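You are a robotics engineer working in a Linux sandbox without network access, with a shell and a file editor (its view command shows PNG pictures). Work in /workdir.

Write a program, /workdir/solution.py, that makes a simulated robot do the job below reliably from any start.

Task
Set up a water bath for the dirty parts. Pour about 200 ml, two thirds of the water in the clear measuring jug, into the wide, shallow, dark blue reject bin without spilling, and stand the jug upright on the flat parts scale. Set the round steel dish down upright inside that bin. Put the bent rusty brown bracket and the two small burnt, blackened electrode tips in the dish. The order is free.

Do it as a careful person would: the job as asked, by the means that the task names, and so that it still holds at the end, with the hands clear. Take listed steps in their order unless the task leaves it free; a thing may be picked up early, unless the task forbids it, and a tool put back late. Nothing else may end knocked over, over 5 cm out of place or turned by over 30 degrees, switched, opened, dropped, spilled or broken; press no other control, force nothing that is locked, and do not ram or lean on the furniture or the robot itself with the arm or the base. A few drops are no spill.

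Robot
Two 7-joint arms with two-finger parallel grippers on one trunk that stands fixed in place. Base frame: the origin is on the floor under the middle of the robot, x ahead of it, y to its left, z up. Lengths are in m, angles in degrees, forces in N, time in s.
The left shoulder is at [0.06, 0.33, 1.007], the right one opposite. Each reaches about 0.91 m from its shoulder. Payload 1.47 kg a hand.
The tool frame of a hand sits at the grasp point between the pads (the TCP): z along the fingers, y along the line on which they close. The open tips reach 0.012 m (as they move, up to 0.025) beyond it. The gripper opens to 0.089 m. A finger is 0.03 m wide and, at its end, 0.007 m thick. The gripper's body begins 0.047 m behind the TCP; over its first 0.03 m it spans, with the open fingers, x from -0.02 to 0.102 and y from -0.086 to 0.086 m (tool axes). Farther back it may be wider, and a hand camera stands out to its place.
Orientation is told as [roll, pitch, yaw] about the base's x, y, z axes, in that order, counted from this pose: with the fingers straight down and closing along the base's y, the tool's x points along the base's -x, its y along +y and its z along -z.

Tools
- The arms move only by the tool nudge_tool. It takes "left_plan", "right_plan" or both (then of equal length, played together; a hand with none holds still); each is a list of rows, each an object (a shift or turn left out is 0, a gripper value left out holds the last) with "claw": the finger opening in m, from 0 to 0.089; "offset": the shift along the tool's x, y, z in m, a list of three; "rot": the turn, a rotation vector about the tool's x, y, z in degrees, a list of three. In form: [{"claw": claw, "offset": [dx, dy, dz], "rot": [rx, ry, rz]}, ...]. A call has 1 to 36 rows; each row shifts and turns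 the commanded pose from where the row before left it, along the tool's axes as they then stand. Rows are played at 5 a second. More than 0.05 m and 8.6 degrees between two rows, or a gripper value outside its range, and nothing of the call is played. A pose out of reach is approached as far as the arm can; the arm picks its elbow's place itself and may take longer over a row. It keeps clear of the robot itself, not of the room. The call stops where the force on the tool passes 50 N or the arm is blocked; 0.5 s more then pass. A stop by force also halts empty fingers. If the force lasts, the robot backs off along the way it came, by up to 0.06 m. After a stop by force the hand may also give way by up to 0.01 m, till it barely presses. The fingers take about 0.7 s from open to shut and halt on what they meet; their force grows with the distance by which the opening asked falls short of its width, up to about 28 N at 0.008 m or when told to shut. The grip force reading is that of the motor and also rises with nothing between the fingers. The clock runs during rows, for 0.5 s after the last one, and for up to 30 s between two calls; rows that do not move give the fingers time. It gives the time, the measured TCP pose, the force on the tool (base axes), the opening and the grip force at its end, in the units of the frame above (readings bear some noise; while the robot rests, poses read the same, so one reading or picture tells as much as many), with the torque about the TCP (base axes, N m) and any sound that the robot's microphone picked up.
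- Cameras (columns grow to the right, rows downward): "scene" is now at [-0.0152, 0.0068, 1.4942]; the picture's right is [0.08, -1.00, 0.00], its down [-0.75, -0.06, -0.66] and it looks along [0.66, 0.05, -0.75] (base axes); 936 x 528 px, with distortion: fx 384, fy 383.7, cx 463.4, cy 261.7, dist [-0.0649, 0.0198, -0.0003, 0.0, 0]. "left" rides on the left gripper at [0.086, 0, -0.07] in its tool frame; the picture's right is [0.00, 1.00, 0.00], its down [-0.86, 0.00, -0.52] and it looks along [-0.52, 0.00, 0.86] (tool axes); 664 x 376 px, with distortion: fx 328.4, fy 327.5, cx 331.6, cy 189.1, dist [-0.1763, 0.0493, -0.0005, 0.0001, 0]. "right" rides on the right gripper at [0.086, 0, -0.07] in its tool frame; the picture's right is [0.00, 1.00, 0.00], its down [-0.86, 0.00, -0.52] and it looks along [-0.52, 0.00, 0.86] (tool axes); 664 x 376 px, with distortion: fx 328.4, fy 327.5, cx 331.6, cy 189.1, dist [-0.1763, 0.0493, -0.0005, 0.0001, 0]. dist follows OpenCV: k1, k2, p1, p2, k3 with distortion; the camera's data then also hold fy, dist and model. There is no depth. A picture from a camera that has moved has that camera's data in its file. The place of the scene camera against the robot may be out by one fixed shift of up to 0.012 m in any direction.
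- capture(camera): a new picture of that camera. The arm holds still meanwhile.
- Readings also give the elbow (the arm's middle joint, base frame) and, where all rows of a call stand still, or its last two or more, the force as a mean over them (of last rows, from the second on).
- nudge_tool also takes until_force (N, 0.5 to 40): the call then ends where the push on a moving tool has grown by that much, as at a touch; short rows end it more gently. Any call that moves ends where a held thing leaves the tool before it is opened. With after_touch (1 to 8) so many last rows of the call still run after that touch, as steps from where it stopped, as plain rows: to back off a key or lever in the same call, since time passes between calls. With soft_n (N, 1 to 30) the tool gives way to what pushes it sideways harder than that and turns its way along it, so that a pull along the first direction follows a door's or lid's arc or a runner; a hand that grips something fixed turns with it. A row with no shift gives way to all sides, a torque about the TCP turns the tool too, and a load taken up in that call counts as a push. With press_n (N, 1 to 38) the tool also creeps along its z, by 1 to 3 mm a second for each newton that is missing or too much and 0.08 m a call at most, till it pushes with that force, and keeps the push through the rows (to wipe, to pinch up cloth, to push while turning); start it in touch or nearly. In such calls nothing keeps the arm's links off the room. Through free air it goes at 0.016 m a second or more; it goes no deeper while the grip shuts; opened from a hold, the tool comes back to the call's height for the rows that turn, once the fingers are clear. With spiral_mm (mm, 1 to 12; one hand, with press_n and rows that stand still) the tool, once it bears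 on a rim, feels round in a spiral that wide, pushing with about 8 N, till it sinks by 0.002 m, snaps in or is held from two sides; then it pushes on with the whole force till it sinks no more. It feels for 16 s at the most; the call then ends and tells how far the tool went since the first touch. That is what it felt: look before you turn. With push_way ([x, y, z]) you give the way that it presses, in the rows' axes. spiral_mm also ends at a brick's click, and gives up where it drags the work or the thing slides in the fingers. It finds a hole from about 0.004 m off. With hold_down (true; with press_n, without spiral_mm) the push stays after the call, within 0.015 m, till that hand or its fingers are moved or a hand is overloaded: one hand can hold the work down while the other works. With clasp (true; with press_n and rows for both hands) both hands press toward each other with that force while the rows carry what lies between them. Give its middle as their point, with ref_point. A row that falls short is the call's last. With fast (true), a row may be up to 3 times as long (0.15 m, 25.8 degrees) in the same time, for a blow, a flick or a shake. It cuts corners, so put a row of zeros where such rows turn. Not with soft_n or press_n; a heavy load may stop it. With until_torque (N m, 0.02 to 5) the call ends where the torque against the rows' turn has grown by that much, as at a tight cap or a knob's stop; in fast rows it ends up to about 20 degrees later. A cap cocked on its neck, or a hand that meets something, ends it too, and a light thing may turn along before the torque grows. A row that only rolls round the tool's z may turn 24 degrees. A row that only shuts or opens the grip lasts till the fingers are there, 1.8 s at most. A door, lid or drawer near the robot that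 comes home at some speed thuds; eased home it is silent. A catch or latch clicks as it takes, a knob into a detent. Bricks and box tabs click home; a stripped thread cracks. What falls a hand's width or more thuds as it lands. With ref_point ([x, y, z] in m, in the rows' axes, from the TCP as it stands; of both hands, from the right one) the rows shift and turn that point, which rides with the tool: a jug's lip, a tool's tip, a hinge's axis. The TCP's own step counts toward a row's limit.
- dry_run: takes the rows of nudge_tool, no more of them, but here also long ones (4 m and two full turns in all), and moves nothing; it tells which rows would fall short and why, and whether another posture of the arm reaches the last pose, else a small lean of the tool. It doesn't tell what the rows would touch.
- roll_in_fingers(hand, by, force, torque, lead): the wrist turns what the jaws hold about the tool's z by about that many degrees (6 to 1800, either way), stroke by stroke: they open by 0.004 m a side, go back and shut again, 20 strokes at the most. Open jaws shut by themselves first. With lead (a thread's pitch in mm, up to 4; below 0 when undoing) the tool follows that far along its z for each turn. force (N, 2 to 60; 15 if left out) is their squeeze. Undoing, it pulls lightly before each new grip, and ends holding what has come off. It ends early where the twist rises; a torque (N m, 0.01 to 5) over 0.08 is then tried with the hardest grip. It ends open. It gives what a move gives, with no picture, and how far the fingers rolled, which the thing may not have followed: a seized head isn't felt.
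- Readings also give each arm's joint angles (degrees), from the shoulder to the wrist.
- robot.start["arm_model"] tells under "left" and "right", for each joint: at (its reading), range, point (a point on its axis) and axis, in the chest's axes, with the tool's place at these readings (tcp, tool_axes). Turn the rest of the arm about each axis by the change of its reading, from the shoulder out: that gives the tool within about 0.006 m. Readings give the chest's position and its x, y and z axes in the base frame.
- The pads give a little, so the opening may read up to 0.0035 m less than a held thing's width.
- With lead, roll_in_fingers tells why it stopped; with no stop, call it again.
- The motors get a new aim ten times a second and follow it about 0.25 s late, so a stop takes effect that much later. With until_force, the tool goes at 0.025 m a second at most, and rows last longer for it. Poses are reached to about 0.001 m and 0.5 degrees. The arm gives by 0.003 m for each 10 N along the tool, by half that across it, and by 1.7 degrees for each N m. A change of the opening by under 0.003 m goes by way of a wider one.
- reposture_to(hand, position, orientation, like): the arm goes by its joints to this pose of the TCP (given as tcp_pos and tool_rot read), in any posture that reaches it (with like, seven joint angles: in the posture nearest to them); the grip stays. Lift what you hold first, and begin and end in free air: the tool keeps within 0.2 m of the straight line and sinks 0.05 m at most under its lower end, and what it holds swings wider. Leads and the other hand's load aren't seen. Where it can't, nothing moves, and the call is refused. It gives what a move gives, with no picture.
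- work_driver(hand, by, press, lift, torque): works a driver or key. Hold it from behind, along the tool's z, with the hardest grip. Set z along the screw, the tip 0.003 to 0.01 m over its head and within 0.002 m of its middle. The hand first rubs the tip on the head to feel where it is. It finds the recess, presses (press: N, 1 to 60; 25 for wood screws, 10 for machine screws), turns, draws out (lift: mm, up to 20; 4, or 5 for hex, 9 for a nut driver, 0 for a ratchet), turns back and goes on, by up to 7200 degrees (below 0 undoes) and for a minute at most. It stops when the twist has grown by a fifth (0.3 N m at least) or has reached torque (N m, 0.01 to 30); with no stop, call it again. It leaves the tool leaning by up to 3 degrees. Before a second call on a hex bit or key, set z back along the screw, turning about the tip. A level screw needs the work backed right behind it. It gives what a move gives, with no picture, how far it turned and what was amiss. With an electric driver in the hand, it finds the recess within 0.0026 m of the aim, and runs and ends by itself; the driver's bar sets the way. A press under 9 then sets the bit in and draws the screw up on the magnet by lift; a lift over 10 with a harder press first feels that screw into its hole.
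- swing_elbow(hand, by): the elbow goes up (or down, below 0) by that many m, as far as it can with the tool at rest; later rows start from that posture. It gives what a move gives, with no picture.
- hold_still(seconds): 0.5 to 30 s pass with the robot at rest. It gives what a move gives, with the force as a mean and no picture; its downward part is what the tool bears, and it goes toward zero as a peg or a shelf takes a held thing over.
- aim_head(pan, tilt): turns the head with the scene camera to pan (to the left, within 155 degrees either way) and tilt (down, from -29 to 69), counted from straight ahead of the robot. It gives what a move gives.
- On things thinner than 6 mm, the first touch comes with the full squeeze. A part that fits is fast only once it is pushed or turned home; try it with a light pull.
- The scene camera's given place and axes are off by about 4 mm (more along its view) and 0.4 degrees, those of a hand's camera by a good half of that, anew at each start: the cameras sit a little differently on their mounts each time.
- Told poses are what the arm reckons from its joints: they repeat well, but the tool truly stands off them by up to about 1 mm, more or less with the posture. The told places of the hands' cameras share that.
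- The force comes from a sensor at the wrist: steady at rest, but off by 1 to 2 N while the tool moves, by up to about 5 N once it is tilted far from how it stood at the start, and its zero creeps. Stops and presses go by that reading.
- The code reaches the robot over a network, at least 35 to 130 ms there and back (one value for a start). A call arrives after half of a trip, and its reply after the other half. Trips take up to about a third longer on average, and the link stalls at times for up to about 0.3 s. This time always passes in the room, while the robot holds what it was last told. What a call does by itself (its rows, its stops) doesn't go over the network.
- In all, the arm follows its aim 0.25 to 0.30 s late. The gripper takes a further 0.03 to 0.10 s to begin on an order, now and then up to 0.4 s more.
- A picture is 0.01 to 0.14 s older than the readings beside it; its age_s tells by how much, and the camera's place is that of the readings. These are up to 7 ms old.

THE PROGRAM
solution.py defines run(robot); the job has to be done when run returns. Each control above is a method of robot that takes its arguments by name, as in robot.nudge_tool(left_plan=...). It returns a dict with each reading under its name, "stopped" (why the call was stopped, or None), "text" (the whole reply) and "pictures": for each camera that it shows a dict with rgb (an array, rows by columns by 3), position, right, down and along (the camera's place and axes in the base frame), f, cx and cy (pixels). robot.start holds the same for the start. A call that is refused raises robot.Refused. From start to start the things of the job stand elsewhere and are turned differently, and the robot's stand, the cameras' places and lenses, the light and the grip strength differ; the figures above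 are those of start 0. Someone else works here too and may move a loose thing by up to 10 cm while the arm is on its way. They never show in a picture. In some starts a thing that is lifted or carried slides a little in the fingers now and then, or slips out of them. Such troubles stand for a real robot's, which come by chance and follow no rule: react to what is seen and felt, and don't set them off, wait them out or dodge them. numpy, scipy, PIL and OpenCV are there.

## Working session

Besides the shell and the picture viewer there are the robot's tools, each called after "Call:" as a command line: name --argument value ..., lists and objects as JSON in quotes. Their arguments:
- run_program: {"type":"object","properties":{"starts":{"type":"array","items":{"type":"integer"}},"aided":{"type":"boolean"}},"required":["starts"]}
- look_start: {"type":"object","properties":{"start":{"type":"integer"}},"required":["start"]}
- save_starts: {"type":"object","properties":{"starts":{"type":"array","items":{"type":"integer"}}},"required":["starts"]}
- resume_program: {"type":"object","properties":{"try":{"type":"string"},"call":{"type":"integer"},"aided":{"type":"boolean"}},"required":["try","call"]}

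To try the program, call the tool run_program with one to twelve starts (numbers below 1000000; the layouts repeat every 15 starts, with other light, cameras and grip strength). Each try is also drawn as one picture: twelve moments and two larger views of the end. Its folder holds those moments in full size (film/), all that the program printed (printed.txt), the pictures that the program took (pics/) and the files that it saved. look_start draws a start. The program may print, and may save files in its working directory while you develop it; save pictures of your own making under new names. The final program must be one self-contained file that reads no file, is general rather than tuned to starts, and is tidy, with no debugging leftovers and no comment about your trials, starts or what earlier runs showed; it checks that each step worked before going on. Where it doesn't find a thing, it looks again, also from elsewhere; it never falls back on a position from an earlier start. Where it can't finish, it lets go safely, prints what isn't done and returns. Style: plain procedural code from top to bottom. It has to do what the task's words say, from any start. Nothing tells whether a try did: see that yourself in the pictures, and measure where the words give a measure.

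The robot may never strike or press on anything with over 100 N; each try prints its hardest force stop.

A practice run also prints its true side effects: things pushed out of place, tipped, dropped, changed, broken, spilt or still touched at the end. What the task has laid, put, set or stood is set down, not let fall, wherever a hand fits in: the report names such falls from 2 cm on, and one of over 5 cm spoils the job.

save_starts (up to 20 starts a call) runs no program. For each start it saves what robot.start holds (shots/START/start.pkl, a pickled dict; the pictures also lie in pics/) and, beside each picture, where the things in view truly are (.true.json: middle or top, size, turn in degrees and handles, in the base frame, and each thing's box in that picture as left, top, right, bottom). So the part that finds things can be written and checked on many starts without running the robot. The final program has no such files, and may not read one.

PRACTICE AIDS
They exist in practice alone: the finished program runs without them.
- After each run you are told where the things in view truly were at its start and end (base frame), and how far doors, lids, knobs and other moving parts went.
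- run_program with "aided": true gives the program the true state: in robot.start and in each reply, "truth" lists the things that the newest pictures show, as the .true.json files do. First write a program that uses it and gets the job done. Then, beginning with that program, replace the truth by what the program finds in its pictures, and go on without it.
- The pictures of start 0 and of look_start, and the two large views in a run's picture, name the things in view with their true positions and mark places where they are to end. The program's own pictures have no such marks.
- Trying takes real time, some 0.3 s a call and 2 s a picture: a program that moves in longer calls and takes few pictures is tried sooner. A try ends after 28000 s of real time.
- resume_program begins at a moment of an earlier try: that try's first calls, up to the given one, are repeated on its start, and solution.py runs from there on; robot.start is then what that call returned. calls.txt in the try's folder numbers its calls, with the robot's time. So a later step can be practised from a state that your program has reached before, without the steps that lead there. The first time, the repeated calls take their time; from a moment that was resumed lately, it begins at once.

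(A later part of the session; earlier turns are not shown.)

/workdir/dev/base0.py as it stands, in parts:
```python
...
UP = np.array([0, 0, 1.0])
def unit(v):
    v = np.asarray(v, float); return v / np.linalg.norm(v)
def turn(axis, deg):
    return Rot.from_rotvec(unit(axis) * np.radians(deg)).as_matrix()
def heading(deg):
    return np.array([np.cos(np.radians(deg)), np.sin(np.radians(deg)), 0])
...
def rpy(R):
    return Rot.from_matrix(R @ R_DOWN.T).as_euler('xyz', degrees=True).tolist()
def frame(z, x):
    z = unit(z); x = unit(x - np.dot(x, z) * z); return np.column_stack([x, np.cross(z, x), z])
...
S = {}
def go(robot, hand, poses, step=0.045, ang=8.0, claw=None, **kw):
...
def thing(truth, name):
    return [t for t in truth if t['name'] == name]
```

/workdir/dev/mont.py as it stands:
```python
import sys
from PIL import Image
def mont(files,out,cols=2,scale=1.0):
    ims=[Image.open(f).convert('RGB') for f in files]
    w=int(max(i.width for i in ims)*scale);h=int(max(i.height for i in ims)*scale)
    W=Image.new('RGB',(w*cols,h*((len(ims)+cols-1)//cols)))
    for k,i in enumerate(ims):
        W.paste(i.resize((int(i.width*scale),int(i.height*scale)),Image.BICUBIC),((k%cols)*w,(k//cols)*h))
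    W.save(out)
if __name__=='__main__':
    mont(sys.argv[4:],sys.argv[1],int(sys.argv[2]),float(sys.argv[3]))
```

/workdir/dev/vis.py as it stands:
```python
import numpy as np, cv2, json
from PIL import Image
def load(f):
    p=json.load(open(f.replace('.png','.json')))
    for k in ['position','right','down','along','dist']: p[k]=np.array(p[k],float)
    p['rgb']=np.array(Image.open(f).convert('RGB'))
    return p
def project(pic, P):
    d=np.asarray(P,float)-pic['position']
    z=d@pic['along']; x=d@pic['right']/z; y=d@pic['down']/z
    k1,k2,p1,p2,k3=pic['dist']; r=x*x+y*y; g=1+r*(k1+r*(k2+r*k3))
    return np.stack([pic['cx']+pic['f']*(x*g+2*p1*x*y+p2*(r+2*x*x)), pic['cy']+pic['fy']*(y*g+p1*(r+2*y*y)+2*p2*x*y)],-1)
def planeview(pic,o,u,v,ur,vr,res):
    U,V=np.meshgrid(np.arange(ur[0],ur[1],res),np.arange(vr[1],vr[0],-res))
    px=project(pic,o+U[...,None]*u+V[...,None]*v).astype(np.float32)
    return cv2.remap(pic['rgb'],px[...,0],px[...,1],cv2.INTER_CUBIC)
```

Call:
run_program --starts '[11]' --aided true

```text
start 11: the program ran to its end; ended at 22 s after 14 calls; force stops 0; side effects: none; picture: runs/003_start11/film.png
truly, at the start (base frame, m): measuring jug middle [0.694, -0.334, 0.972], turned -79.0 degrees; blue reject bin middle [0.708, 0.007, 0.95], turned -91.0 degrees; parts scale pan top [0.624, -0.53, 0.918], turned 90.0 degrees; steel parts dish middle [0.641, 0.207, 0.921], turned -89.0 degrees; reject bin top [0.708, 0.007, 0.904], turned -91.0 degrees; bent rusty bracket middle [0.757, 0.326, 0.911], turned 91.0 degrees; burnt electrode tip middle [0.579, 0.564, 0.909], turned -159.0 degrees; burnt electrode tip middle [0.812, 0.322, 0.909], turned -169.0 degrees
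truly, at the end (base frame, m): measuring jug middle [0.694, -0.334, 0.972], turned -79.0 degrees; blue reject bin middle [0.708, 0.007, 0.95], turned -91.0 degrees; parts scale pan top [0.624, -0.53, 0.918], turned 90.0 degrees; steel parts dish middle [0.641, 0.207, 0.921], turned -89.0 degrees; reject bin top [0.708, 0.007, 0.904], turned -91.0 degrees; bent rusty bracket middle [0.757, 0.326, 0.911], turned 91.0 degrees; burnt electrode tip middle [0.579, 0.564, 0.909], turned -159.0 degrees; burnt electrode tip middle [0.812, 0.322, 0.909], turned -169.0 degrees; parts scale tare button middle [0.728, -0.475, 0.919], slid to -0.0 (shut 0.0, open 0.002); parts scale middle [0.642, -0.53, 0.909], turned 90.0 degrees
truly, parts that move: parts scale tare button slides from 0 (shut) to 2 (open) mm: -0 at the start, -0 to -0 on the way, -0 at the end
refused it found no way there; nothing moved
refused it found no way there; nothing moved
```

```bash
cd /workdir/dev; cat > a1.py <<'EOF'
from vis import *
import glob
fs=sorted(glob.glob('../runs/003_start11/pics/*right.png'))[1:]
print(fs)
yaw=np.radians(-79);u=np.array([np.cos(yaw),np.sin(yaw),0]);o=np.array([0.694,-0.334,0.9])
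out=[]
for f in fs[:4]:
    p=load(f);print(p['position'])
    v=planeview(p,o,u,np.array([0,0,1.]),(-0.11,0.11),(-0.03,0.18),0.00025)
    v=np.clip((v.astype(float)-np.percentile(v,8))*255/(np.percentile(v,90)-np.percentile(v,8)),0,255).astype(np.uint8)
    for x in np.arange(-0.1,0.11,0.02):
        for z in np.arange(0,0.17,0.02):
            cv2.circle(v,(int(round((x+0.11)/0.00025)),int(round((0.18-z)/0.00025))),2,(255,0,0) if abs(x)>1e-6 else (0,255,0),-1)
    out.append(v)
while len(out)<4: out.append(out[0]*0)
Image.fromarray(np.vstack([np.hstack(out[:2]),np.hstack(out[2:])])).save('../m.png')
EOF
python3 a1.py
```

```text
['../runs/003_start11/pics/003_right.png', '../runs/003_start11/pics/007_right.png', '../runs/003_start11/pics/010_right.png', '../runs/003_start11/pics/014_right.png']
[ 0.4476 -0.3818  1.0722]
[ 0.4976 -0.3715  1.1326]
[ 0.527  -0.4784  1.1219]
[ 0.5041 -0.269   1.1425]
```

View /workdir/m.png

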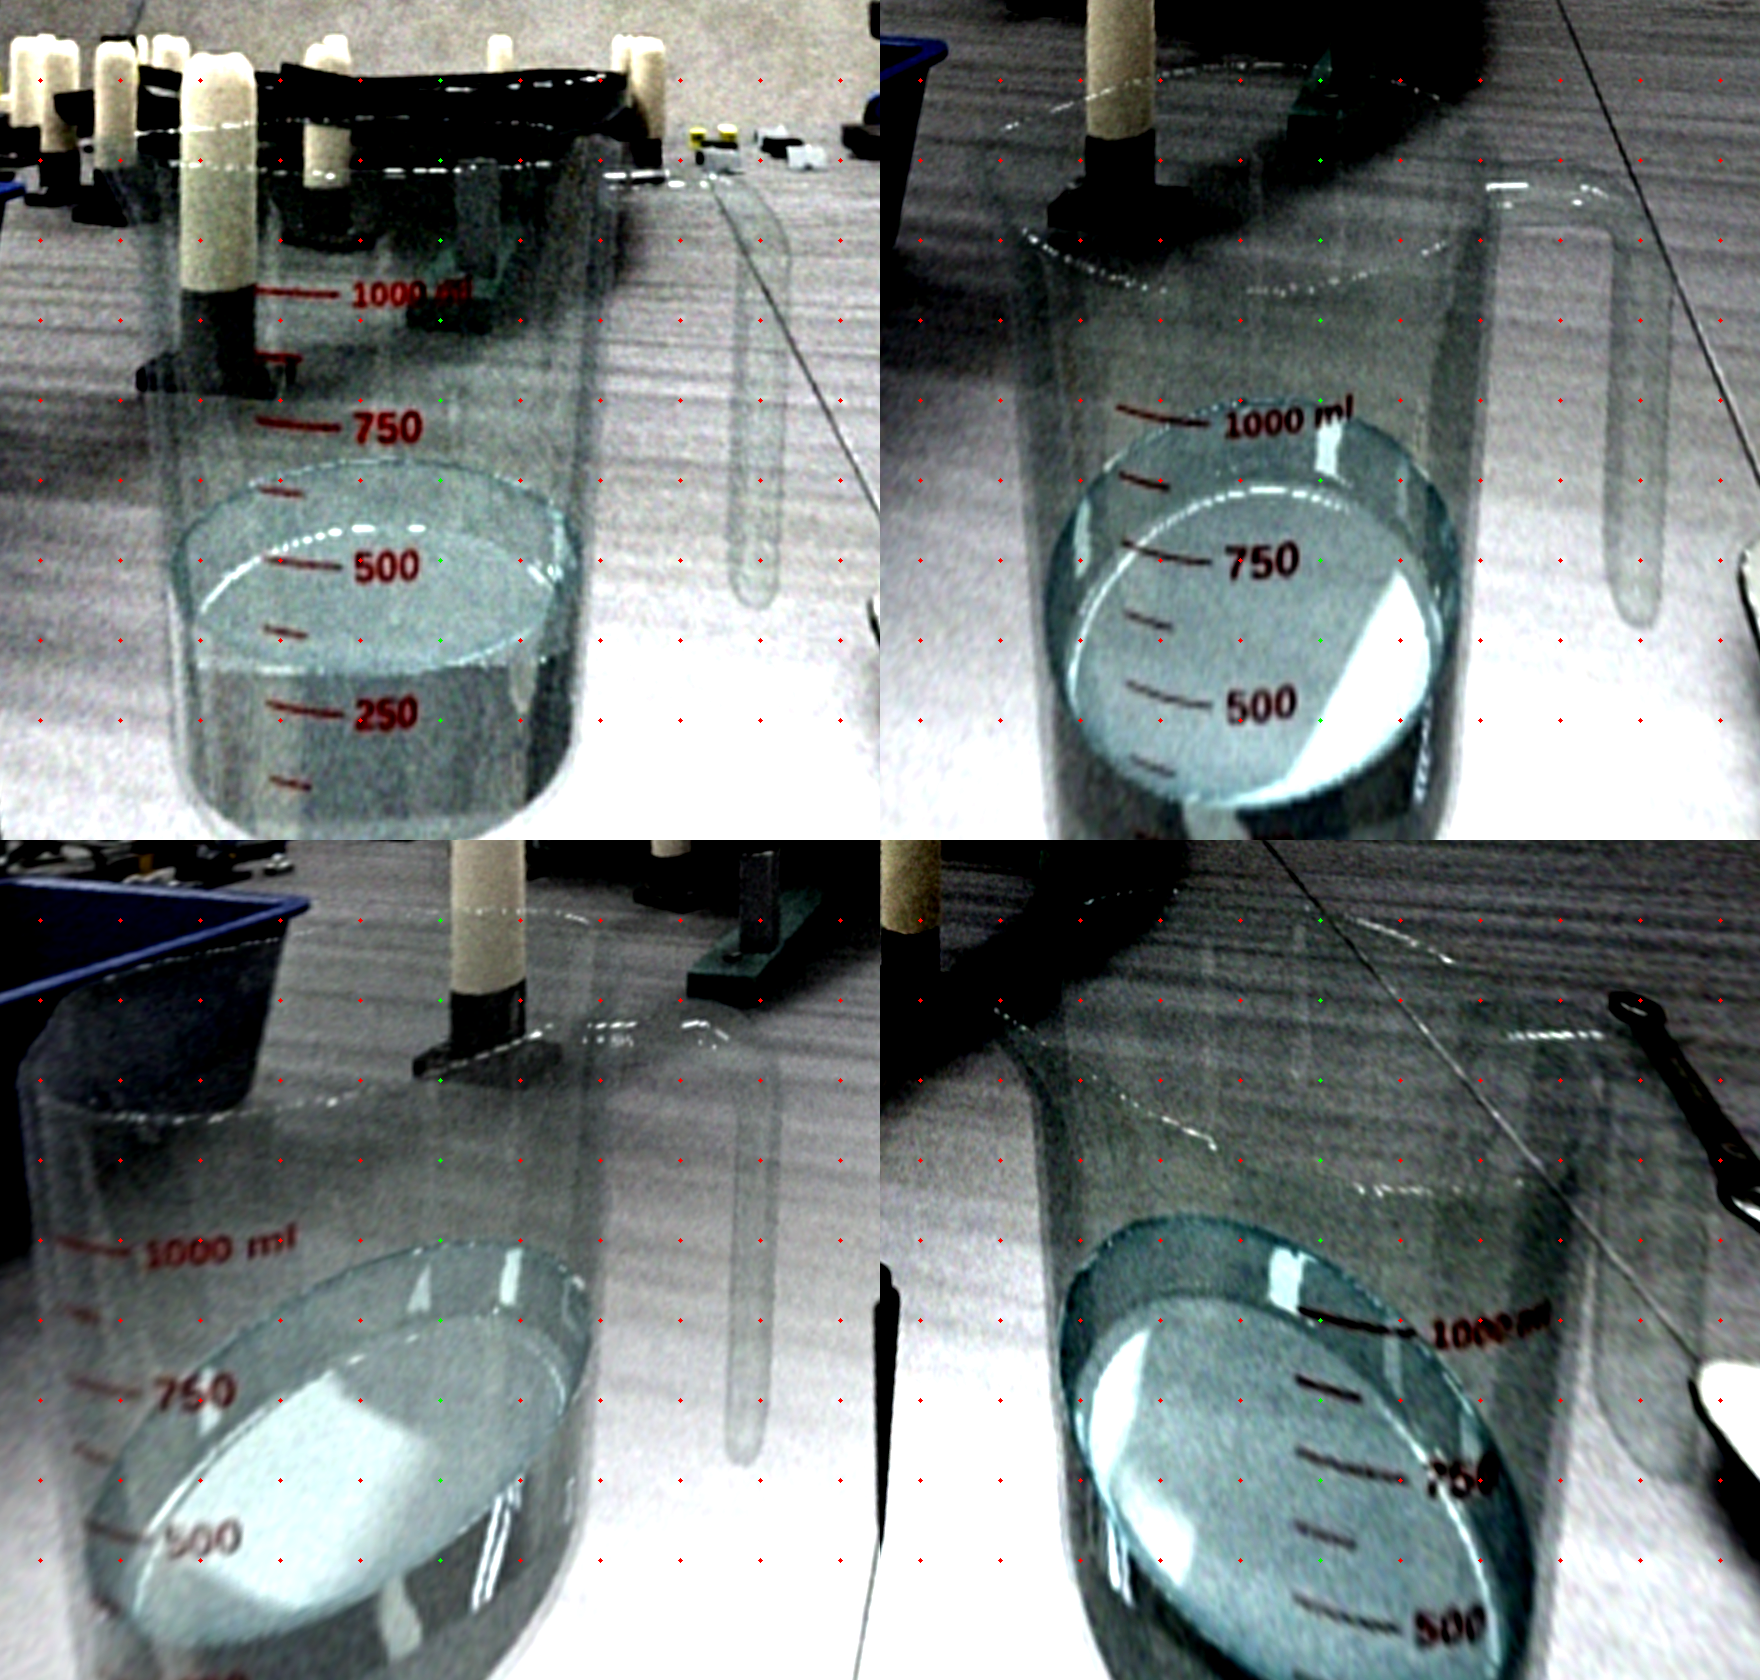

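```bash
cd /workdir/dev && cat > kin.py <<'EOF'
def forward(arm, q):
    R, t = np.eye(3), np.zeros(3)
    axes, points = [], []
    for at, point, axis, angle in zip(arm['at'], arm['point'], arm['axis'], q):
        axes.append(R @ axis); points.append(R @ point + t)
        T = cv2.Rodrigues(np.array(axis) * np.radians(angle - at))[0]
        t = t + R @ (point - T @ point); R = R @ T
    p = R @ arm['tcp'] + t
    axes = np.array(axes)
    J = np.vstack([np.cross(axes, p - np.array(points)).T, axes.T])
    return p + CHEST, R @ np.array(arm['tool_axes']).T, J
CHEST = np.array([0, 0, 1.007])
def solve(arm, p, R, q=None):
    lim = np.array(arm['range']) + [4, -4]
    sh = np.array(arm['point'][0]) + CHEST
    wrist = p - 0.247 * R[:, 2] - sh
    az = np.degrees(np.arctan2(wrist[1], wrist[0]))
    s1 = np.sign(arm['axis'][0][2])
    if q is None:
        q = np.array([s1 * az, 0, 0, 70, 0, 70, 0.0])
        q0 = q.copy()
        _, R0, J = forward(arm, q)
        D = R0.T @ R
        q[6] = np.clip(np.sign(J[3:, 6] @ R0[:, 2]) * np.degrees(np.arctan2(D[1, 0] - D[0, 1], D[0, 0] + D[1, 1])), -170, 170)
    q = np.array(q, float)
    for i in range(60):
        p1, R1, J = forward(arm, q)
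        e = np.r_[p - p1, 0.3 * cv2.Rodrigues(R @ R1.T)[0].ravel()]
        J[3:] *= 0.3
        if np.linalg.norm(e) < 5e-4: return q
        Ji = J.T @ np.linalg.inv(J @ J.T + 2e-4 * np.eye(6))
        dq = np.degrees(Ji @ e)
        q = np.clip(q + dq * min(1, 20 / np.abs(dq).max()), lim[:, 0], lim[:, 1])
    return None
EOF
cat > ex3.py <<'EOF'
def run(robot):
    S['st'] = robot.start
    tr = robot.start['truth']
    hand = 'right'
    arm = robot.start['arm_model'][hand]
    jug = thing(tr, 'measuring jug')[0]
    binc = np.array(thing(tr, 'blue reject bin')[0]['centre'])
    pan = np.array(thing(tr, 'parts scale pan')[0]['top'])
    u = heading(jug['yaw']); c = np.array(jug['centre']) - 0.016 * u; c[2] = 0.9
    R = frame(-UP, u); p = c + 0.092 * u + 0.112 * UP
    def rep(tag, pic=False):
        r = robot.hold_still(seconds=1.0); S['st'] = r
        if pic: r2 = robot.capture(camera=hand); r2 = robot.capture(camera='scene')
        else: r2 = r
        j = thing(r2['truth'], 'measuring jug')
        print(tag, r['clock'], 'F', r[hand + '_ft_force'], 'T', r[hand + '_wrist_torque'], 'gap', r[hand + '_finger_gap'], r[hand + '_grip_force'], j and {k: v for k, v in j[0].items() if k not in ('name', 'size', 'box', 'handles')})
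    q = solve(arm, p + 0.13 * UP, R); print(q)
    S['st'] = robot.reposture_to(hand=hand, position=(p + 0.13 * UP).tolist(), orientation=rpy(R), like=q.tolist())
    print(S['st']['text'])
    go(robot, hand, [(p, R)], claw=0.06, step=0.025)
    rep('at', True)
    S['st'] = robot.nudge_tool(**{hand + '_plan': [{'claw': 0.0}]})
    rep('shut')
    go(robot, hand, [(p + 0.02 * UP, R)], step=0.005)
    rep('lift', True)
    go(robot, hand, [(p + 0.13 * UP, R)], step=0.015)
    rep('high')
    def tool(Rj, lip):
        R0 = frame(UP, u)
        D = Rj @ R0.T
        return lip + D @ (p - (c - 0.07 * u + 0.145 * UP)), D @ R
    sh = np.array([0.06, -0.33, 0]); d = binc - sh; d[2] = 0; d = unit(d)
    Rj = frame(UP, d)
    lip = np.r_[binc[:2], 1.175]
    go(robot, hand, [tool(Rj, lip)], step=0.02, ang=5)
    rep('over', True)
    def tilted(a):
        t = np.radians(a)
        return tool(Rj @ turn([0, 1, 0], -a), np.r_[binc[:2], 1.03 + max(0, 0.145 * np.cos(t) - 0.02 * np.sin(t))])
    go(robot, hand, [tilted(a) for a in range(5, 51, 5)], step=0.02, ang=3)
    rep(50, True)
    for a in [55, 60, 64, 68, 72, 75]:
        go(robot, hand, [tilted(a)], ang=1)
        rep(a, a in (64, 75))
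    rep('wait')
    go(robot, hand, [tilted(a) for a in range(70, -1, -5)], step=0.02, ang=5)
    rep('back')
    dn = tool(Rj, pan - 0.07 * d + 0.145 * UP)
    go(robot, hand, [(dn[0] + 0.11 * UP, dn[1]), (dn[0] + 0.02 * UP, dn[1])], step=0.02)
    rep('above', True)
    r = go(robot, hand, [(dn[0] - 0.01 * UP, dn[1])], step=0.003, until_force=4)
    print(r['text'])
    rep('down')
    S['st'] = robot.nudge_tool(**{hand + '_plan': [{'claw': 0.06}]})
    go(robot, hand, [(dn[0] + 0.12 * UP, dn[1])], step=0.02)
    rep('end', True)
EOF
cat base0.py kin.py ex3.py > ../solution.py
```

```text
(no output)
```

Call:
run_program --starts '[3]' --aided true

```text
start 3: the program ran to its end; ended at 91 s after 55 calls; force stops 0; side effects: jug tipped; spilled 299 ml or g; reject bin was pushed out of place; something was spilt; picture: runs/004_start3/film.png
truly, at the start (base frame, m): measuring jug middle [0.561, -0.34, 0.972], turned -1.0 degrees; blue reject bin middle [0.641, -0.109, 0.95], turned -108.0 degrees; parts scale pan top [0.642, -0.561, 0.918], turned 90.0 degrees; steel parts dish middle [0.609, 0.22, 0.921], turned -106.0 degrees; reject bin top [0.641, -0.109, 0.904], turned -108.0 degrees; bent rusty bracket middle [0.829, 0.16, 0.911], turned -174.0 degrees; burnt electrode tip middle [0.749, 0.42, 0.909], turned 81.0 degrees; burnt electrode tip middle [0.55, 0.581, 0.909], turned 43.0 degrees
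truly, at the end (base frame, m): measuring jug middle [0.739, -0.415, 0.951], turned -71.0 degrees; blue reject bin middle [0.661, -0.045, 0.95], turned -91.0 degrees; parts scale pan top [0.642, -0.561, 0.918], turned 90.0 degrees; steel parts dish middle [0.609, 0.22, 0.921], turned -106.0 degrees; reject bin top [0.661, -0.045, 0.904], turned -91.0 degrees; bent rusty bracket middle [0.829, 0.16, 0.911], turned -174.0 degrees; burnt electrode tip middle [0.749, 0.42, 0.909], turned 81.0 degrees; burnt electrode tip middle [0.55, 0.581, 0.909], turned 43.0 degrees; parts scale tare button middle [0.746, -0.506, 0.919], slid to -0.0 (shut 0.0, open 0.002); parts scale middle [0.66, -0.561, 0.909], turned 90.0 degrees; spanner middle [0.92, -0.601, 0.904], turned 160.0 degrees; rubber mallet middle [0.88, -0.87, 0.929], turned 98.0 degrees
truly, parts that move: parts scale tare button slides from 0 (shut) to 2 (open) mm: -0 at the start, -0 to -0 on the way, -0 at the end
0.23] gap 0.022 24.6 {'centre': [0.8, -0.045, 1.14], 'yaw': -159.0, 'tilt': 122, 'foot_top_z': [1.028, 1.252]}
right err [ 0.0006 -0.0001 -0.0003] 0.3 [20.6, 10.3, -1.0, 106.1, -7.3, -8.8, 7.0]
72 52.5 F [-1.9, 1.1, -5.3] T [0.1, -0.44, -0.24] gap 0.022 25.0 {'centre': [0.796, -0.047, 1.142], 'yaw': -159.0, 'tilt': 126, 'foot_top_z': [1.029, 1.255]}
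right err [0.     0.0002 0.0001] 0.4 [23.9, 9.6, -4.6, 109.5, -6.6, -13.7, 6.9]
75 55.5 F [-2.4, 1.5, -5.2] T [0.09, -0.44, -0.3] gap 0.022 24.7 {'centre': [0.79, -0.049, 1.143], 'yaw': -159.0, 'tilt': 129, 'foot_top_z': [1.03, 1.256]}
wait 57.4 F [-2.4, 1.6, -5.1] T [0.09, -0.43, -0.32] gap 0.022 25.0 {'centre': [0.79, -0.049, 1.143], 'yaw': -159.0, 'tilt': 129, 'foot_top_z': [1.03, 1.257]}
right err [-0.0158 -0.0058  0.0657] 39.6 [19.3, 49.8, 8.2, 19.7, -7.7, 71.1, 1.5]
back 61.9 F [-0.9, -0.4, -3.5] T [0.09, -0.2, 0.02] gap 0.022 25.1 {'centre': [0.815, -0.041, 1.113], 'yaw': -163.0, 'tilt': 94, 'foot_top_z': [1.022, 1.205]}
right err [0.0296 0.2931 0.1303] 24.6 [3.3, 44.5, 8.9, 24.7, -1.0, 87.0, -12.7]
above 66.2 F [-1.1, -0.1, -2.0] T [0.05, -0.14, 0.08] gap 0.0192 24.9 {'centre': [0.771, -0.173, 1.1], 'yaw': -72.0, 'tilt': 91, 'foot_top_z': [0.993, 1.206]}
right err [0.008  0.0915 0.0485] 8.4 [-11.2, 51.0, 2.8, 26.1, 1.9, 95.6, -30.2]
clock: 84.9
left_tcp_pos: [0.3278, 0.2142, 1.2838]
left_tool_rot: [0.0, 0.1, 0.0]
left_ft_force: [0.5, -0.1, 0.0]
left_wrist_torque: [0.03, 0.05, 0.0]
left_finger_gap: 0.0888
left_grip_force: 0.0
left_joint angles: [71.9, -24.4, -28.1, 80.9, -13.0, 120.3, -140.6]
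left_elbow: [0.0589, 0.4131, 1.2928]
right_tcp_pos: [0.736, -0.4368, 1.0685]
right_tool_rot: [0.2, 8.4, -159.1]
right_ft_force: [0.1, 0.1, -2.1]
right_wrist_torque: [-0.14, 0.0, 0.01]
right_finger_gap: 0.0148
right_grip_force: 25.1
right_joint angles: [-11.2, 51.0, 2.8, 26.1, 1.9, 95.6, -30.2]
right_elbow: [0.316, -0.3781, 1.151]
right joints allow a turn about the tool's z of: [0.0, 0.0]
chest position: [0.0, 0.0, 1.0071]
chest axes: [[1.0, 0.0, -0.0001], [0.0, 1.0, 0.0], [0.0001, 0.0, 1.0]]
head pan, tilt: [-1.6, 41.0]
down 86.5 F [-0.3, -0.3, -2.3] T [-0.07, -0.07, 0.01] gap 0.0148 25.0 {'centre': [0.726, -0.366, 0.998], 'yaw': -61.0, 'tilt': 74, 'foot_top_z': [0.884, 1.111]}
right err [ 0.0074  0.0919 -0.0815] 8.4 [-11.2, 49.5, 2.7, 28.8, 1.9, 94.3, -30.3]
end 90.6 F [-0.2, -0.3, -0.5] T [0.05, -0.04, 0.01] gap 0.0604 0.1 {'centre': [0.739, -0.415, 0.951], 'yaw': -71.0, 'tilt': 86, 'foot_top_z': [0.871, 1.031]}
```

```bash
cd /workdir; grep -E "^(at|shut|lift|high|over|50|55|right err)" runs/004_start3/printed.txt | head -16 | cut -c1-250
```

```text
right err [-0.0011  0.0008 -0.0002] 0.2 [1.3, 19.8, -2.8, 84.1, 0.7, 76.1, -0.4]
at 7.3 F [-0.3, -0.1, 0.0] T [0.0, -0.04, 0.0] gap 0.06 0.0 {'centre': [0.561, -0.34, 0.972], 'yaw': -1.0, 'tilt': 0, 'foot_top_z': [0.9, 1.045]}
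shut 10.4 F [0.4, 0.3, -0.3] T [0.03, -0.01, -0.04] gap 0.022 25.3 {'centre': [0.561, -0.34, 0.972], 'yaw': 0.0, 'tilt': 0, 'foot_top_z': [0.9, 1.045]}
right err [ 0.0002 -0.0001  0.0004] 0.4 [0.9, 19.9, -2.8, 80.5, 1.3, 79.3, -0.8]
lift 13.6 F [0.7, -0.1, -1.5] T [-0.01, -0.05, 0.01] gap 0.022 24.6 {'centre': [0.565, -0.34, 0.981], 'yaw': -1.0, 'tilt': 8, 'foot_top_z': [0.896, 1.066]}
right err [ 0.0005  0.     -0.0002] 0.1 [0.4, 27.8, -2.7, 50.2, 1.2, 102.1, -0.8]
high 18.0 F [0.1, -0.2, -4.6] T [0.02, -0.11, 0.0] gap 0.022 24.4 {'centre': [0.607, -0.341, 1.044], 'yaw': 0.0, 'tilt': 53, 'foot_top_z': [0.931, 1.157]}
right err [-0.1323 -0.2465 -0.0007] 18.3 [3.3, 44.9, -1.2, 20.9, 0.9, 114.2, 0.4]
over 20.9 F [0.1, 0.2, -4.7] T [-0.03, -0.08, 0.0] gap 0.022 25.2 {'centre': [0.632, -0.299, 1.043], 'yaw': 3.0, 'tilt': 54, 'foot_top_z': [0.93, 1.156]}
right err [-0.1011 -0.2322 -0.07  ] 53.0 [3.6, 44.0, -1.1, 22.8, 0.9, 113.2, 0.6]
50 23.9 F [-0.1, 0.2, -4.8] T [-0.03, -0.13, 0.01] gap 0.022 25.2 {'centre': [0.632, -0.295, 1.042], 'yaw': 3.0, 'tilt': 54, 'foot_top_z': [0.929, 1.155]}
right err [-0.0009  0.0002 -0.0003] 0.3 [16.2, 19.0, 5.7, 80.0, -3.3, 26.3, 2.0]
55 38.8 F [-1.5, 0.0, -4.2] T [0.09, -0.32, -0.05] gap 0.022 24.9 {'centre': [0.811, -0.041, 1.13], 'yaw': -159.0, 'tilt': 109, 'foot_top_z': [1.025, 1.236]}
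right err [-0.      0.     -0.0003] 0.1 [16.0, 15.5, 5.4, 88.7, -3.8, 15.9, 2.5]
right err [-0.0003 -0.0006 -0.0009] 0.1 [15.8, 13.1, 5.2, 95.5, -3.8, 7.5, 2.9]
right err [-0.      0.0001  0.0005] 0.2 [16.9, 11.4, 3.6, 100.7, -5.4, 0.1, 4.6]
```

View /workdir/runs/004_start3/film.png

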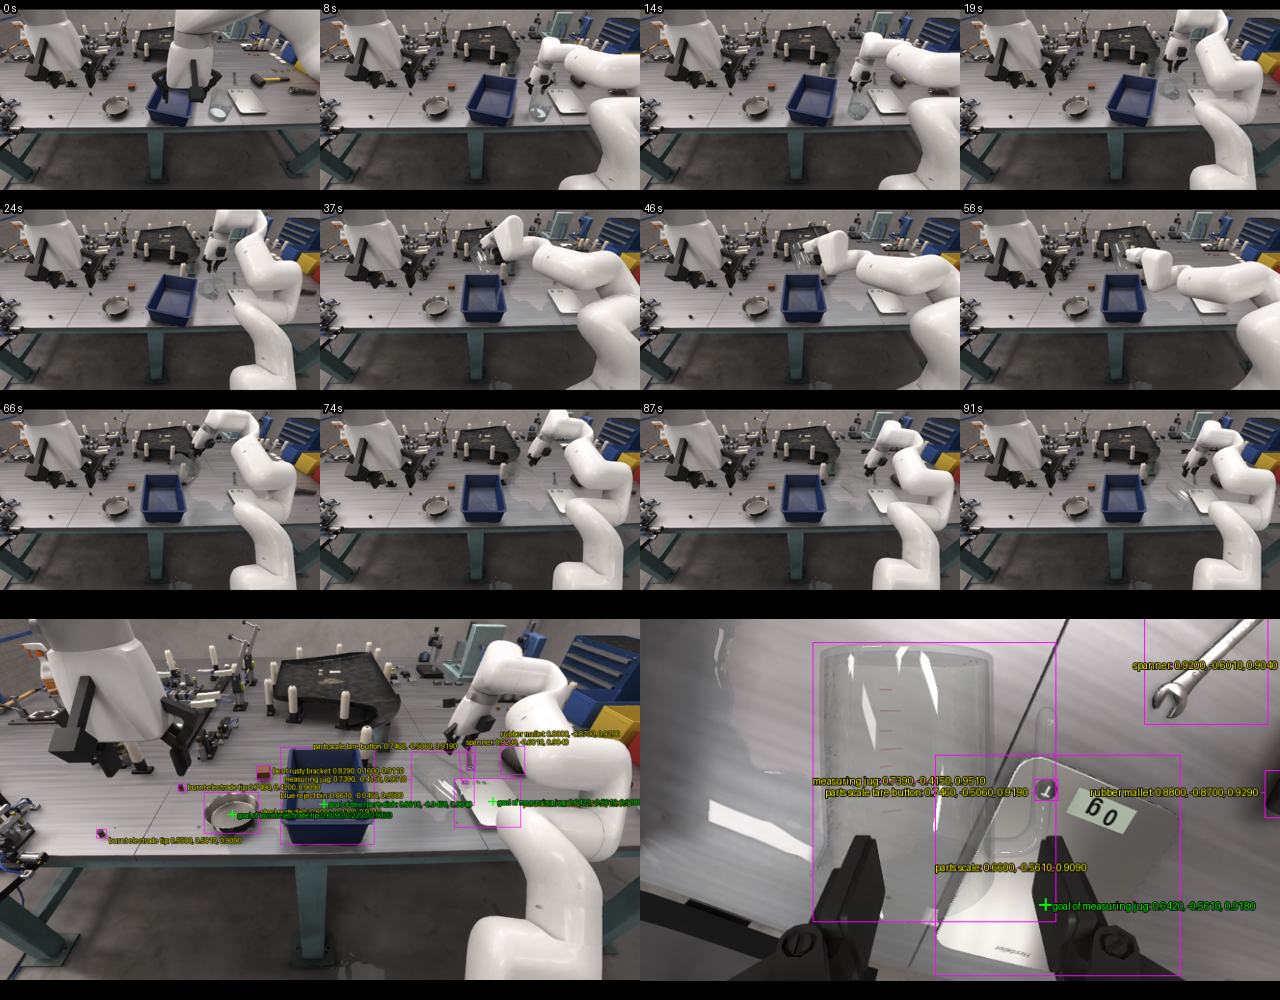

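```bash
cd /workdir/dev && cat > ex4.py <<'EOF'
def run(robot):
    S['st'] = robot.start
    hand = 'right'
    arm = robot.start['arm_model'][hand]
    tr = robot.start['truth']
    def rep(tag, pic=False):
        nonlocal tr
        r = robot.hold_still(seconds=1.0); S['st'] = r
        if pic: robot.capture(camera=hand)
        j = thing(r['truth'], 'measuring jug')
        if j: tr = r['truth']
        print('>', tag, r['clock'], 'F', r[hand + '_ft_force'], 'T', r[hand + '_wrist_torque'], 'gap', r[hand + '_finger_gap'], r[hand + '_grip_force'], j and [v for k, v in j[0].items() if k in ('centre', 'yaw', 'tilt')])
    for kind, phi, zz in [('bar', 20, 0.095), ('bar', 45, 0.085), ('bar', 60, 0.075), ('rim', 90, 0.122), ('rim', 35, 0.122)]:
        print('> =====', kind, phi)
        jug = thing(tr, 'measuring jug')[0]
        u = heading(jug['yaw']); c = np.array(jug['centre']) - 0.016 * u; c[2] = 0.9
        a = heading(jug['yaw'] + 90)
        if kind == 'bar':
            z = a * np.cos(np.radians(phi)) - UP * np.sin(np.radians(phi))
            R = frame(z, UP); p = c + 0.095 * u + zz * UP; claw = 0.036
        else:
            w = heading(jug['yaw'] - phi)
            z = unit(-UP - 0.07 * w)
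            R = frame(z, np.cross(UP, w)); p = c + 0.057 * w + zz * UP; claw = 0.03
        p0 = p - 0.07 * z
        q = solve(arm, p0 + 0.08 * UP, R)
        S['st'] = robot.reposture_to(hand=hand, position=(p0 + 0.08 * UP).tolist(), orientation=rpy(R), like=q.tolist())
        go(robot, hand, [(p0, R)], claw=claw, step=0.025)
        go(robot, hand, [(p, R)], step=0.01, until_force=3)
        rep('at', True)
        S['st'] = robot.nudge_tool(**{hand + '_plan': [{'claw': 0.0}]})
        rep('shut')
        go(robot, hand, [(p + 0.025 * UP, R)], step=0.005)
        rep('lift', True)
        if thing(tr, 'measuring jug')[0]['tilt'] < 5:
            go(robot, hand, [(p + 0.08 * UP, R)], step=0.01)
            rep('high')
            T = turn(a, -45); m = c + 0.15 * UP
            go(robot, hand, [(m + T @ (p + 0.08 * UP - m), T @ R)], ang=3)
            rep('45', True)
            robot.capture(camera='scene')
            go(robot, hand, [(p + 0.08 * UP, R)], ang=3)
            rep('back')
        go(robot, hand, [(p, R)], step=0.005)
        S['st'] = robot.nudge_tool(**{hand + '_plan': [{'claw': claw}]})
        go(robot, hand, [(p0, R), (p0 + 0.1 * UP, R)], step=0.02)
        robot.capture(camera='scene')
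        rep('end')
EOF
cat base0.py kin.py ex4.py > ../solution.py
```

```text
(no output)
```

Call:
run_program --starts '[11]' --aided true

```text
start 11: the program crashed; ended at 117 s after 69 calls; force stops 0; side effects: none; picture: runs/005_start11/film.png
truly, at the start (base frame, m): measuring jug middle [0.694, -0.334, 0.972], turned -79.0 degrees; blue reject bin middle [0.708, 0.007, 0.95], turned -91.0 degrees; parts scale pan top [0.624, -0.53, 0.918], turned 90.0 degrees; steel parts dish middle [0.641, 0.207, 0.921], turned -89.0 degrees; reject bin top [0.708, 0.007, 0.904], turned -91.0 degrees; bent rusty bracket middle [0.757, 0.326, 0.911], turned 91.0 degrees; burnt electrode tip middle [0.579, 0.564, 0.909], turned -159.0 degrees; burnt electrode tip middle [0.812, 0.322, 0.909], turned -169.0 degrees
truly, at the end (base frame, m): measuring jug middle [0.76, -0.326, 0.972], turned -77.0 degrees; blue reject bin middle [0.708, 0.007, 0.95], turned -91.0 degrees; parts scale pan top [0.624, -0.53, 0.918], turned 90.0 degrees; steel parts dish middle [0.641, 0.207, 0.921], turned -89.0 degrees; reject bin top [0.708, 0.007, 0.904], turned -91.0 degrees; bent rusty bracket middle [0.757, 0.326, 0.911], turned 91.0 degrees; burnt electrode tip middle [0.579, 0.564, 0.909], turned -159.0 degrees; burnt electrode tip middle [0.812, 0.322, 0.909], turned -169.0 degrees; parts scale tare button middle [0.728, -0.475, 0.919], slid to -0.0 (shut 0.0, open 0.002); parts scale middle [0.642, -0.53, 0.909], turned 90.0 degrees; spanner middle [0.902, -0.57, 0.904], turned 160.0 degrees
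truly, parts that move: parts scale tare button slides from 0 (shut) to 2 (open) mm: -0 at the start, -0 to -0 on the way, -0 at the end
-7.4, 13.8, 0.7, 111.0, 53.6, 14.5, -63.5]
right err [ 0.0036  0.0086 -0.02  ] 2.7 [-5.0, -0.2, -5.0, 110.2, 25.5, 31.9, -37.9]
> end 80.9 F [0.7, 0.2, -0.2] T [-0.04, 0.04, -0.02] gap 0.036 0.0 [[0.732, -0.329, 0.972], -80.0, 0]
> ===== bar 60
right err [ 0.0005 -0.001   0.0086] 1.1 [-11.0, 14.5, 1.4, 97.4, 15.6, 39.6, -29.1]
STOP stopped in row 3 (right hand): the force on the tool changed by as much as was asked; the commanded pose now lies on the row's line, as far along as the tool got
right err [-0.025  -0.0041  0.0404] 0.5 [-10.5, 17.9, 1.5, 96.8, 15.1, 38.2, -28.7]
> at 87.0 F [0.5, 0.1, 0.0] T [-0.02, 0.04, 0.0] gap 0.036 0.0 [[0.732, -0.329, 0.972], -76.0, 0]
> shut 89.9 F [0.2, -1.0, -0.1] T [0.02, 0.04, 0.03] gap 0.0088 27.6 [[0.732, -0.328, 0.972], -76.0, 0]
right err [-0.0003 -0.0005  0.0138] 1.0 [-10.1, 22.2, 1.9, 91.5, 14.9, 37.8, -28.4]
> lift 93.2 F [-3.2, -0.9, 12.5] T [0.39, 0.09, 0.18] gap 0.0088 28.1 [[0.753, -0.324, 0.973], -74.0, 2]
right err [-0.0003  0.0011 -0.0141] 1.2 [-8.5, 21.9, 0.3, 86.8, 11.4, 43.8, -24.4]
> high 96.5 F [0.5, 0.5, -3.4] T [-0.19, 0.07, 0.01] gap 0.0088 28.2 [[0.758, -0.33, 0.982], -77.0, 10]
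right err [0.0007 0.0003 0.0009] 0.6 [16.4, 15.3, -14.5, 91.4, -46.9, 42.8, 8.2]
> 45 101.7 F [0.3, 0.2, -4.3] T [-0.05, 0.13, -0.03] gap 0.0092 28.1 [[0.767, -0.365, 1.027], -75.0, 58]
right err [ 0.0001 -0.0005  0.0012] 0.8 [-8.8, 21.0, 0.2, 86.3, 12.9, 44.2, -26.0]
> back 107.0 F [0.8, -0.3, -1.2] T [-0.1, 0.05, -0.04] gap 0.0092 27.6 [[0.762, -0.338, 0.988], -78.0, 18]
STOP stopped in row 17 (right hand): the arm was blocked; the commanded pose is now the measured one
right err [ 0.0017 -0.0066  0.0365] 3.0 [-11.0, 21.9, 2.3, 93.5, 17.3, 34.5, -30.5]
right err [-0.0002 -0.0031 -0.0027] 0.4 [-10.5, 14.5, 0.1, 82.4, 11.9, 55.5, -24.4]
> end 117.3 F [0.6, 0.2, 0.0] T [-0.04, 0.06, 0.0] gap 0.0364 0.0 [[0.76, -0.326, 0.972], -77.0, 0]
> ===== rim 90
Traceback (most recent call last):
  File "solution.py", line 107, in run
    S['st'] = robot.reposture_to(hand=hand, position=(p0 + 0.08 * UP).tolist(), orientation=rpy(R), like=q.tolist())
                                                                                                         ^^^^^^^^
AttributeError: 'NoneType' object has no attribute 'tolist'
```

```bash
cd /workdir; cat runs/005_start11/printed.txt | head -48 | cut -c1-170;  python3 dev/mont.py m.png 3 0.9 $(ls runs/005_start11/pics/*right.png | tail -n +2 | head -6)
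```

```text
> ===== bar 20
right err [-0.0002 -0.0005 -0.0002] 0.1 [17.6, 0.4, -30.4, 127.0, 123.1, 27.0, -134.6]
right err [-0.0008  0.0009  0.0002] 0.3 [22.5, 15.3, -34.7, 115.9, 127.8, 31.0, -131.4]
> at 12.2 F [0.4, 0.3, -0.2] T [-0.01, -0.01, -0.02] gap 0.0356 0.1 [[0.701, -0.329, 0.972], -78.0, 0]
> shut 15.0 F [0.6, 1.9, 1.9] T [0.65, 0.08, -0.08] gap 0.01 27.6 [[0.701, -0.331, 0.973], -78.0, 0]
right err [ 0.0008  0.0005 -0.0009] 1.5 [23.2, 13.2, -34.6, 114.5, 124.8, 27.6, -129.8]
> lift 18.2 F [0.8, 0.7, -4.8] T [-0.43, -0.04, -0.08] gap 0.0096 28.2 [[0.704, -0.334, 0.992], -78.0, 4]
right err [-0.0001 -0.0005  0.0004] 0.3 [23.5, 8.1, -33.5, 112.3, 113.3, 22.9, -118.2]
> high 21.6 F [0.8, 0.6, -4.9] T [-0.43, -0.08, -0.08] gap 0.01 27.7 [[0.702, -0.334, 1.049], -78.0, 3]
right err [-0.0003 -0.0003  0.0007] 0.7 [77.0, 15.5, -81.6, 107.8, 144.9, 8.3, -176.6]
> 45 26.8 F [0.7, 0.5, -4.5] T [-0.18, 0.04, -0.09] gap 0.0096 28.0 [[0.701, -0.328, 1.062], -78.0, 47]
right err [-0.0006 -0.0002 -0.0002] 0.5 [50.3, 13.5, -63.6, 113.4, 114.7, 28.9, -114.3]
> back 32.1 F [0.7, 0.7, -5.0] T [-0.42, -0.08, -0.09] gap 0.01 28.0 [[0.702, -0.334, 1.045], -77.0, 3]
right err [-0.0001 -0.0028  0.0041] 1.7 [44.0, 22.5, -60.2, 117.0, 127.3, 38.7, -121.2]
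right err [-0.0014  0.0062 -0.0036] 2.0 [58.9, -16.1, -60.6, 121.3, 101.6, 5.4, -120.8]
> end 42.5 F [0.7, 0.6, -0.1] T [-0.02, 0.0, -0.08] gap 0.0364 0.0 [[0.701, -0.331, 0.972], -80.0, 0]
> ===== bar 45
right err [-0.0005  0.0006 -0.0007] 0.3 [-5.1, 2.9, -3.6, 119.7, 43.8, 19.0, -55.4]
STOP stopped in row 5 (right hand): the force on the tool changed by as much as was asked; the commanded pose now lies on the row's line, as far along as the tool got
right err [-0.0234 -0.0039  0.0252] 0.1 [-5.0, 9.1, -2.4, 115.6, 47.2, 16.9, -58.1]
> at 50.2 F [0.8, 0.4, -0.4] T [-0.05, 0.03, -0.03] gap 0.0364 0.1 [[0.704, -0.33, 0.972], -79.0, 0]
> shut 53.1 F [0.8, -0.2, 0.5] T [-0.03, 0.04, -0.03] gap 0.0096 27.8 [[0.703, -0.33, 0.972], -79.0, 0]
right err [-0.0004 -0.0003  0.0005] 0.4 [-4.7, 13.0, -2.4, 110.6, 46.0, 17.8, -56.8]
> lift 56.2 F [-0.3, -0.3, 2.3] T [0.03, 0.0, 0.04] gap 0.0096 27.5 [[0.726, -0.326, 0.972], -77.0, 0]
right err [ 0.0003 -0.0002 -0.0021] 0.5 [-2.6, 9.6, -5.8, 107.6, 35.7, 22.9, -46.2]
> high 59.8 F [0.5, 0.4, -4.7] T [-0.43, 0.08, -0.03] gap 0.01 27.9 [[0.732, -0.332, 1.009], -81.0, 11]
right err [ 0.0004  0.0006 -0.0005] 0.3 [19.7, 3.6, -22.1, 109.6, -64.0, 21.1, 21.1]
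> 45 65.0 F [0.1, 0.2, -4.6] T [-0.11, 0.1, -0.04] gap 0.0096 28.3 [[0.736, -0.351, 1.039], -82.0, 54]
right err [-0.0009 -0.0007  0.0004] 0.5 [-2.9, 9.4, -5.7, 107.5, 35.2, 23.5, -46.0]
> back 70.3 F [0.6, 0.1, -4.5] T [-0.4, 0.1, 0.01] gap 0.01 27.7 [[0.731, -0.334, 1.011], -81.0, 11]
right err [ 0.0017 -0.007   0.0217] 2.8 [-7.4, 13.8, 0.7, 111.0, 53.6, 14.5, -63.5]
right err [ 0.0036  0.0086 -0.02  ] 2.7 [-5.0, -0.2, -5.0, 110.2, 25.5, 31.9, -37.9]
> end 80.9 F [0.7, 0.2, -0.2] T [-0.04, 0.04, -0.02] gap 0.036 0.0 [[0.732, -0.329, 0.972], -80.0, 0]
> ===== bar 60
right err [ 0.0005 -0.001   0.0086] 1.1 [-11.0, 14.5, 1.4, 97.4, 15.6, 39.6, -29.1]
STOP stopped in row 3 (right hand): the force on the tool changed by as much as was asked; the commanded pose now lies on the row's line, as far along as the tool got
right err [-0.025  -0.0041  0.0404] 0.5 [-10.5, 17.9, 1.5, 96.8, 15.1, 38.2, -28.7]
> at 87.0 F [0.5, 0.1, 0.0] T [-0.02, 0.04, 0.0] gap 0.036 0.0 [[0.732, -0.329, 0.972], -76.0, 0]
> shut 89.9 F [0.2, -1.0, -0.1] T [0.02, 0.04, 0.03] gap 0.0088 27.6 [[0.732, -0.328, 0.972], -76.0, 0]
right err [-0.0003 -0.0005  0.0138] 1.0 [-10.1, 22.2, 1.9, 91.5, 14.9, 37.8, -28.4]
> lift 93.2 F [-3.2, -0.9, 12.5] T [0.39, 0.09, 0.18] gap 0.0088 28.1 [[0.753, -0.324, 0.973], -74.0, 2]
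right err [-0.0003  0.0011 -0.0141] 1.2 [-8.5, 21.9, 0.3, 86.8, 11.4, 43.8, -24.4]
> high 96.5 F [0.5, 0.5, -3.4] T [-0.19, 0.07, 0.01] gap 0.0088 28.2 [[0.758, -0.33, 0.982], -77.0, 10]
right err [0.0007 0.0003 0.0009] 0.6 [16.4, 15.3, -14.5, 91.4, -46.9, 42.8, 8.2]
> 45 101.7 F [0.3, 0.2, -4.3] T [-0.05, 0.13, -0.03] gap 0.0092 28.1 [[0.767, -0.365, 1.027], -75.0, 58]
right err [ 0.0001 -0.0005  0.0012] 0.8 [-8.8, 21.0, 0.2, 86.3, 12.9, 44.2, -26.0]
> back 107.0 F [0.8, -0.3, -1.2] T [-0.1, 0.05, -0.04] gap 0.0092 27.6 [[0.762, -0.338, 0.988], -78.0, 18]
STOP stopped in row 17 (right hand): the arm was blocked; the commanded pose is now the measured one
```

View /workdir/m.png

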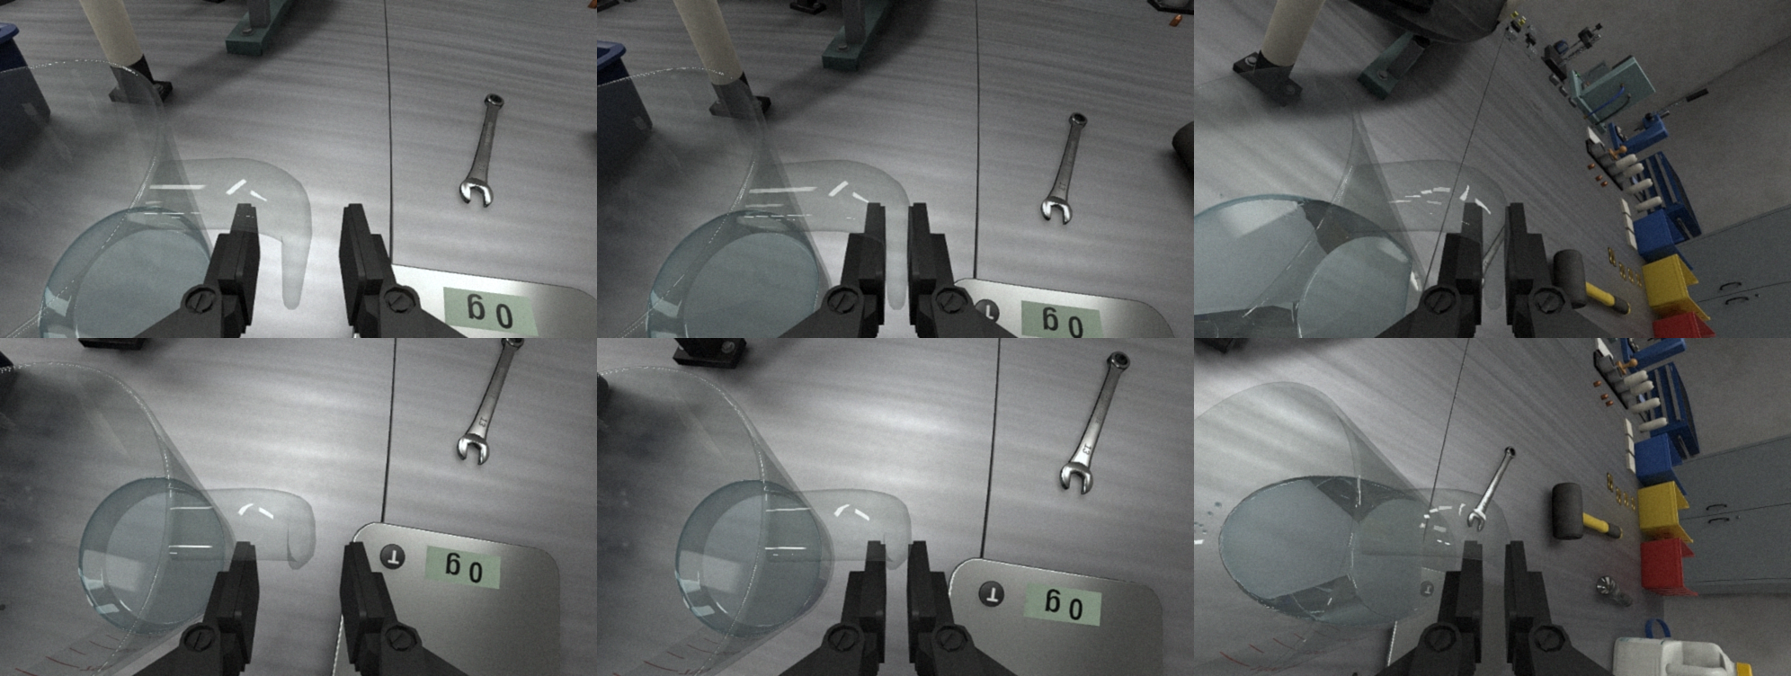

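```bash
cd /workdir/dev && sed -e "s/for kind, phi, zz in .*/for kind, phi, zz in [('rim', 90, 0.122), ('rim', 40, 0.122), ('rim', 90, 0.112)]:/" -e "s/T = turn(a, -45)/T = turn(a, -48)/" ex4.py > ex5.py; cat base0.py kin.py ex5.py > ../solution.py
```

```text
(no output)
```

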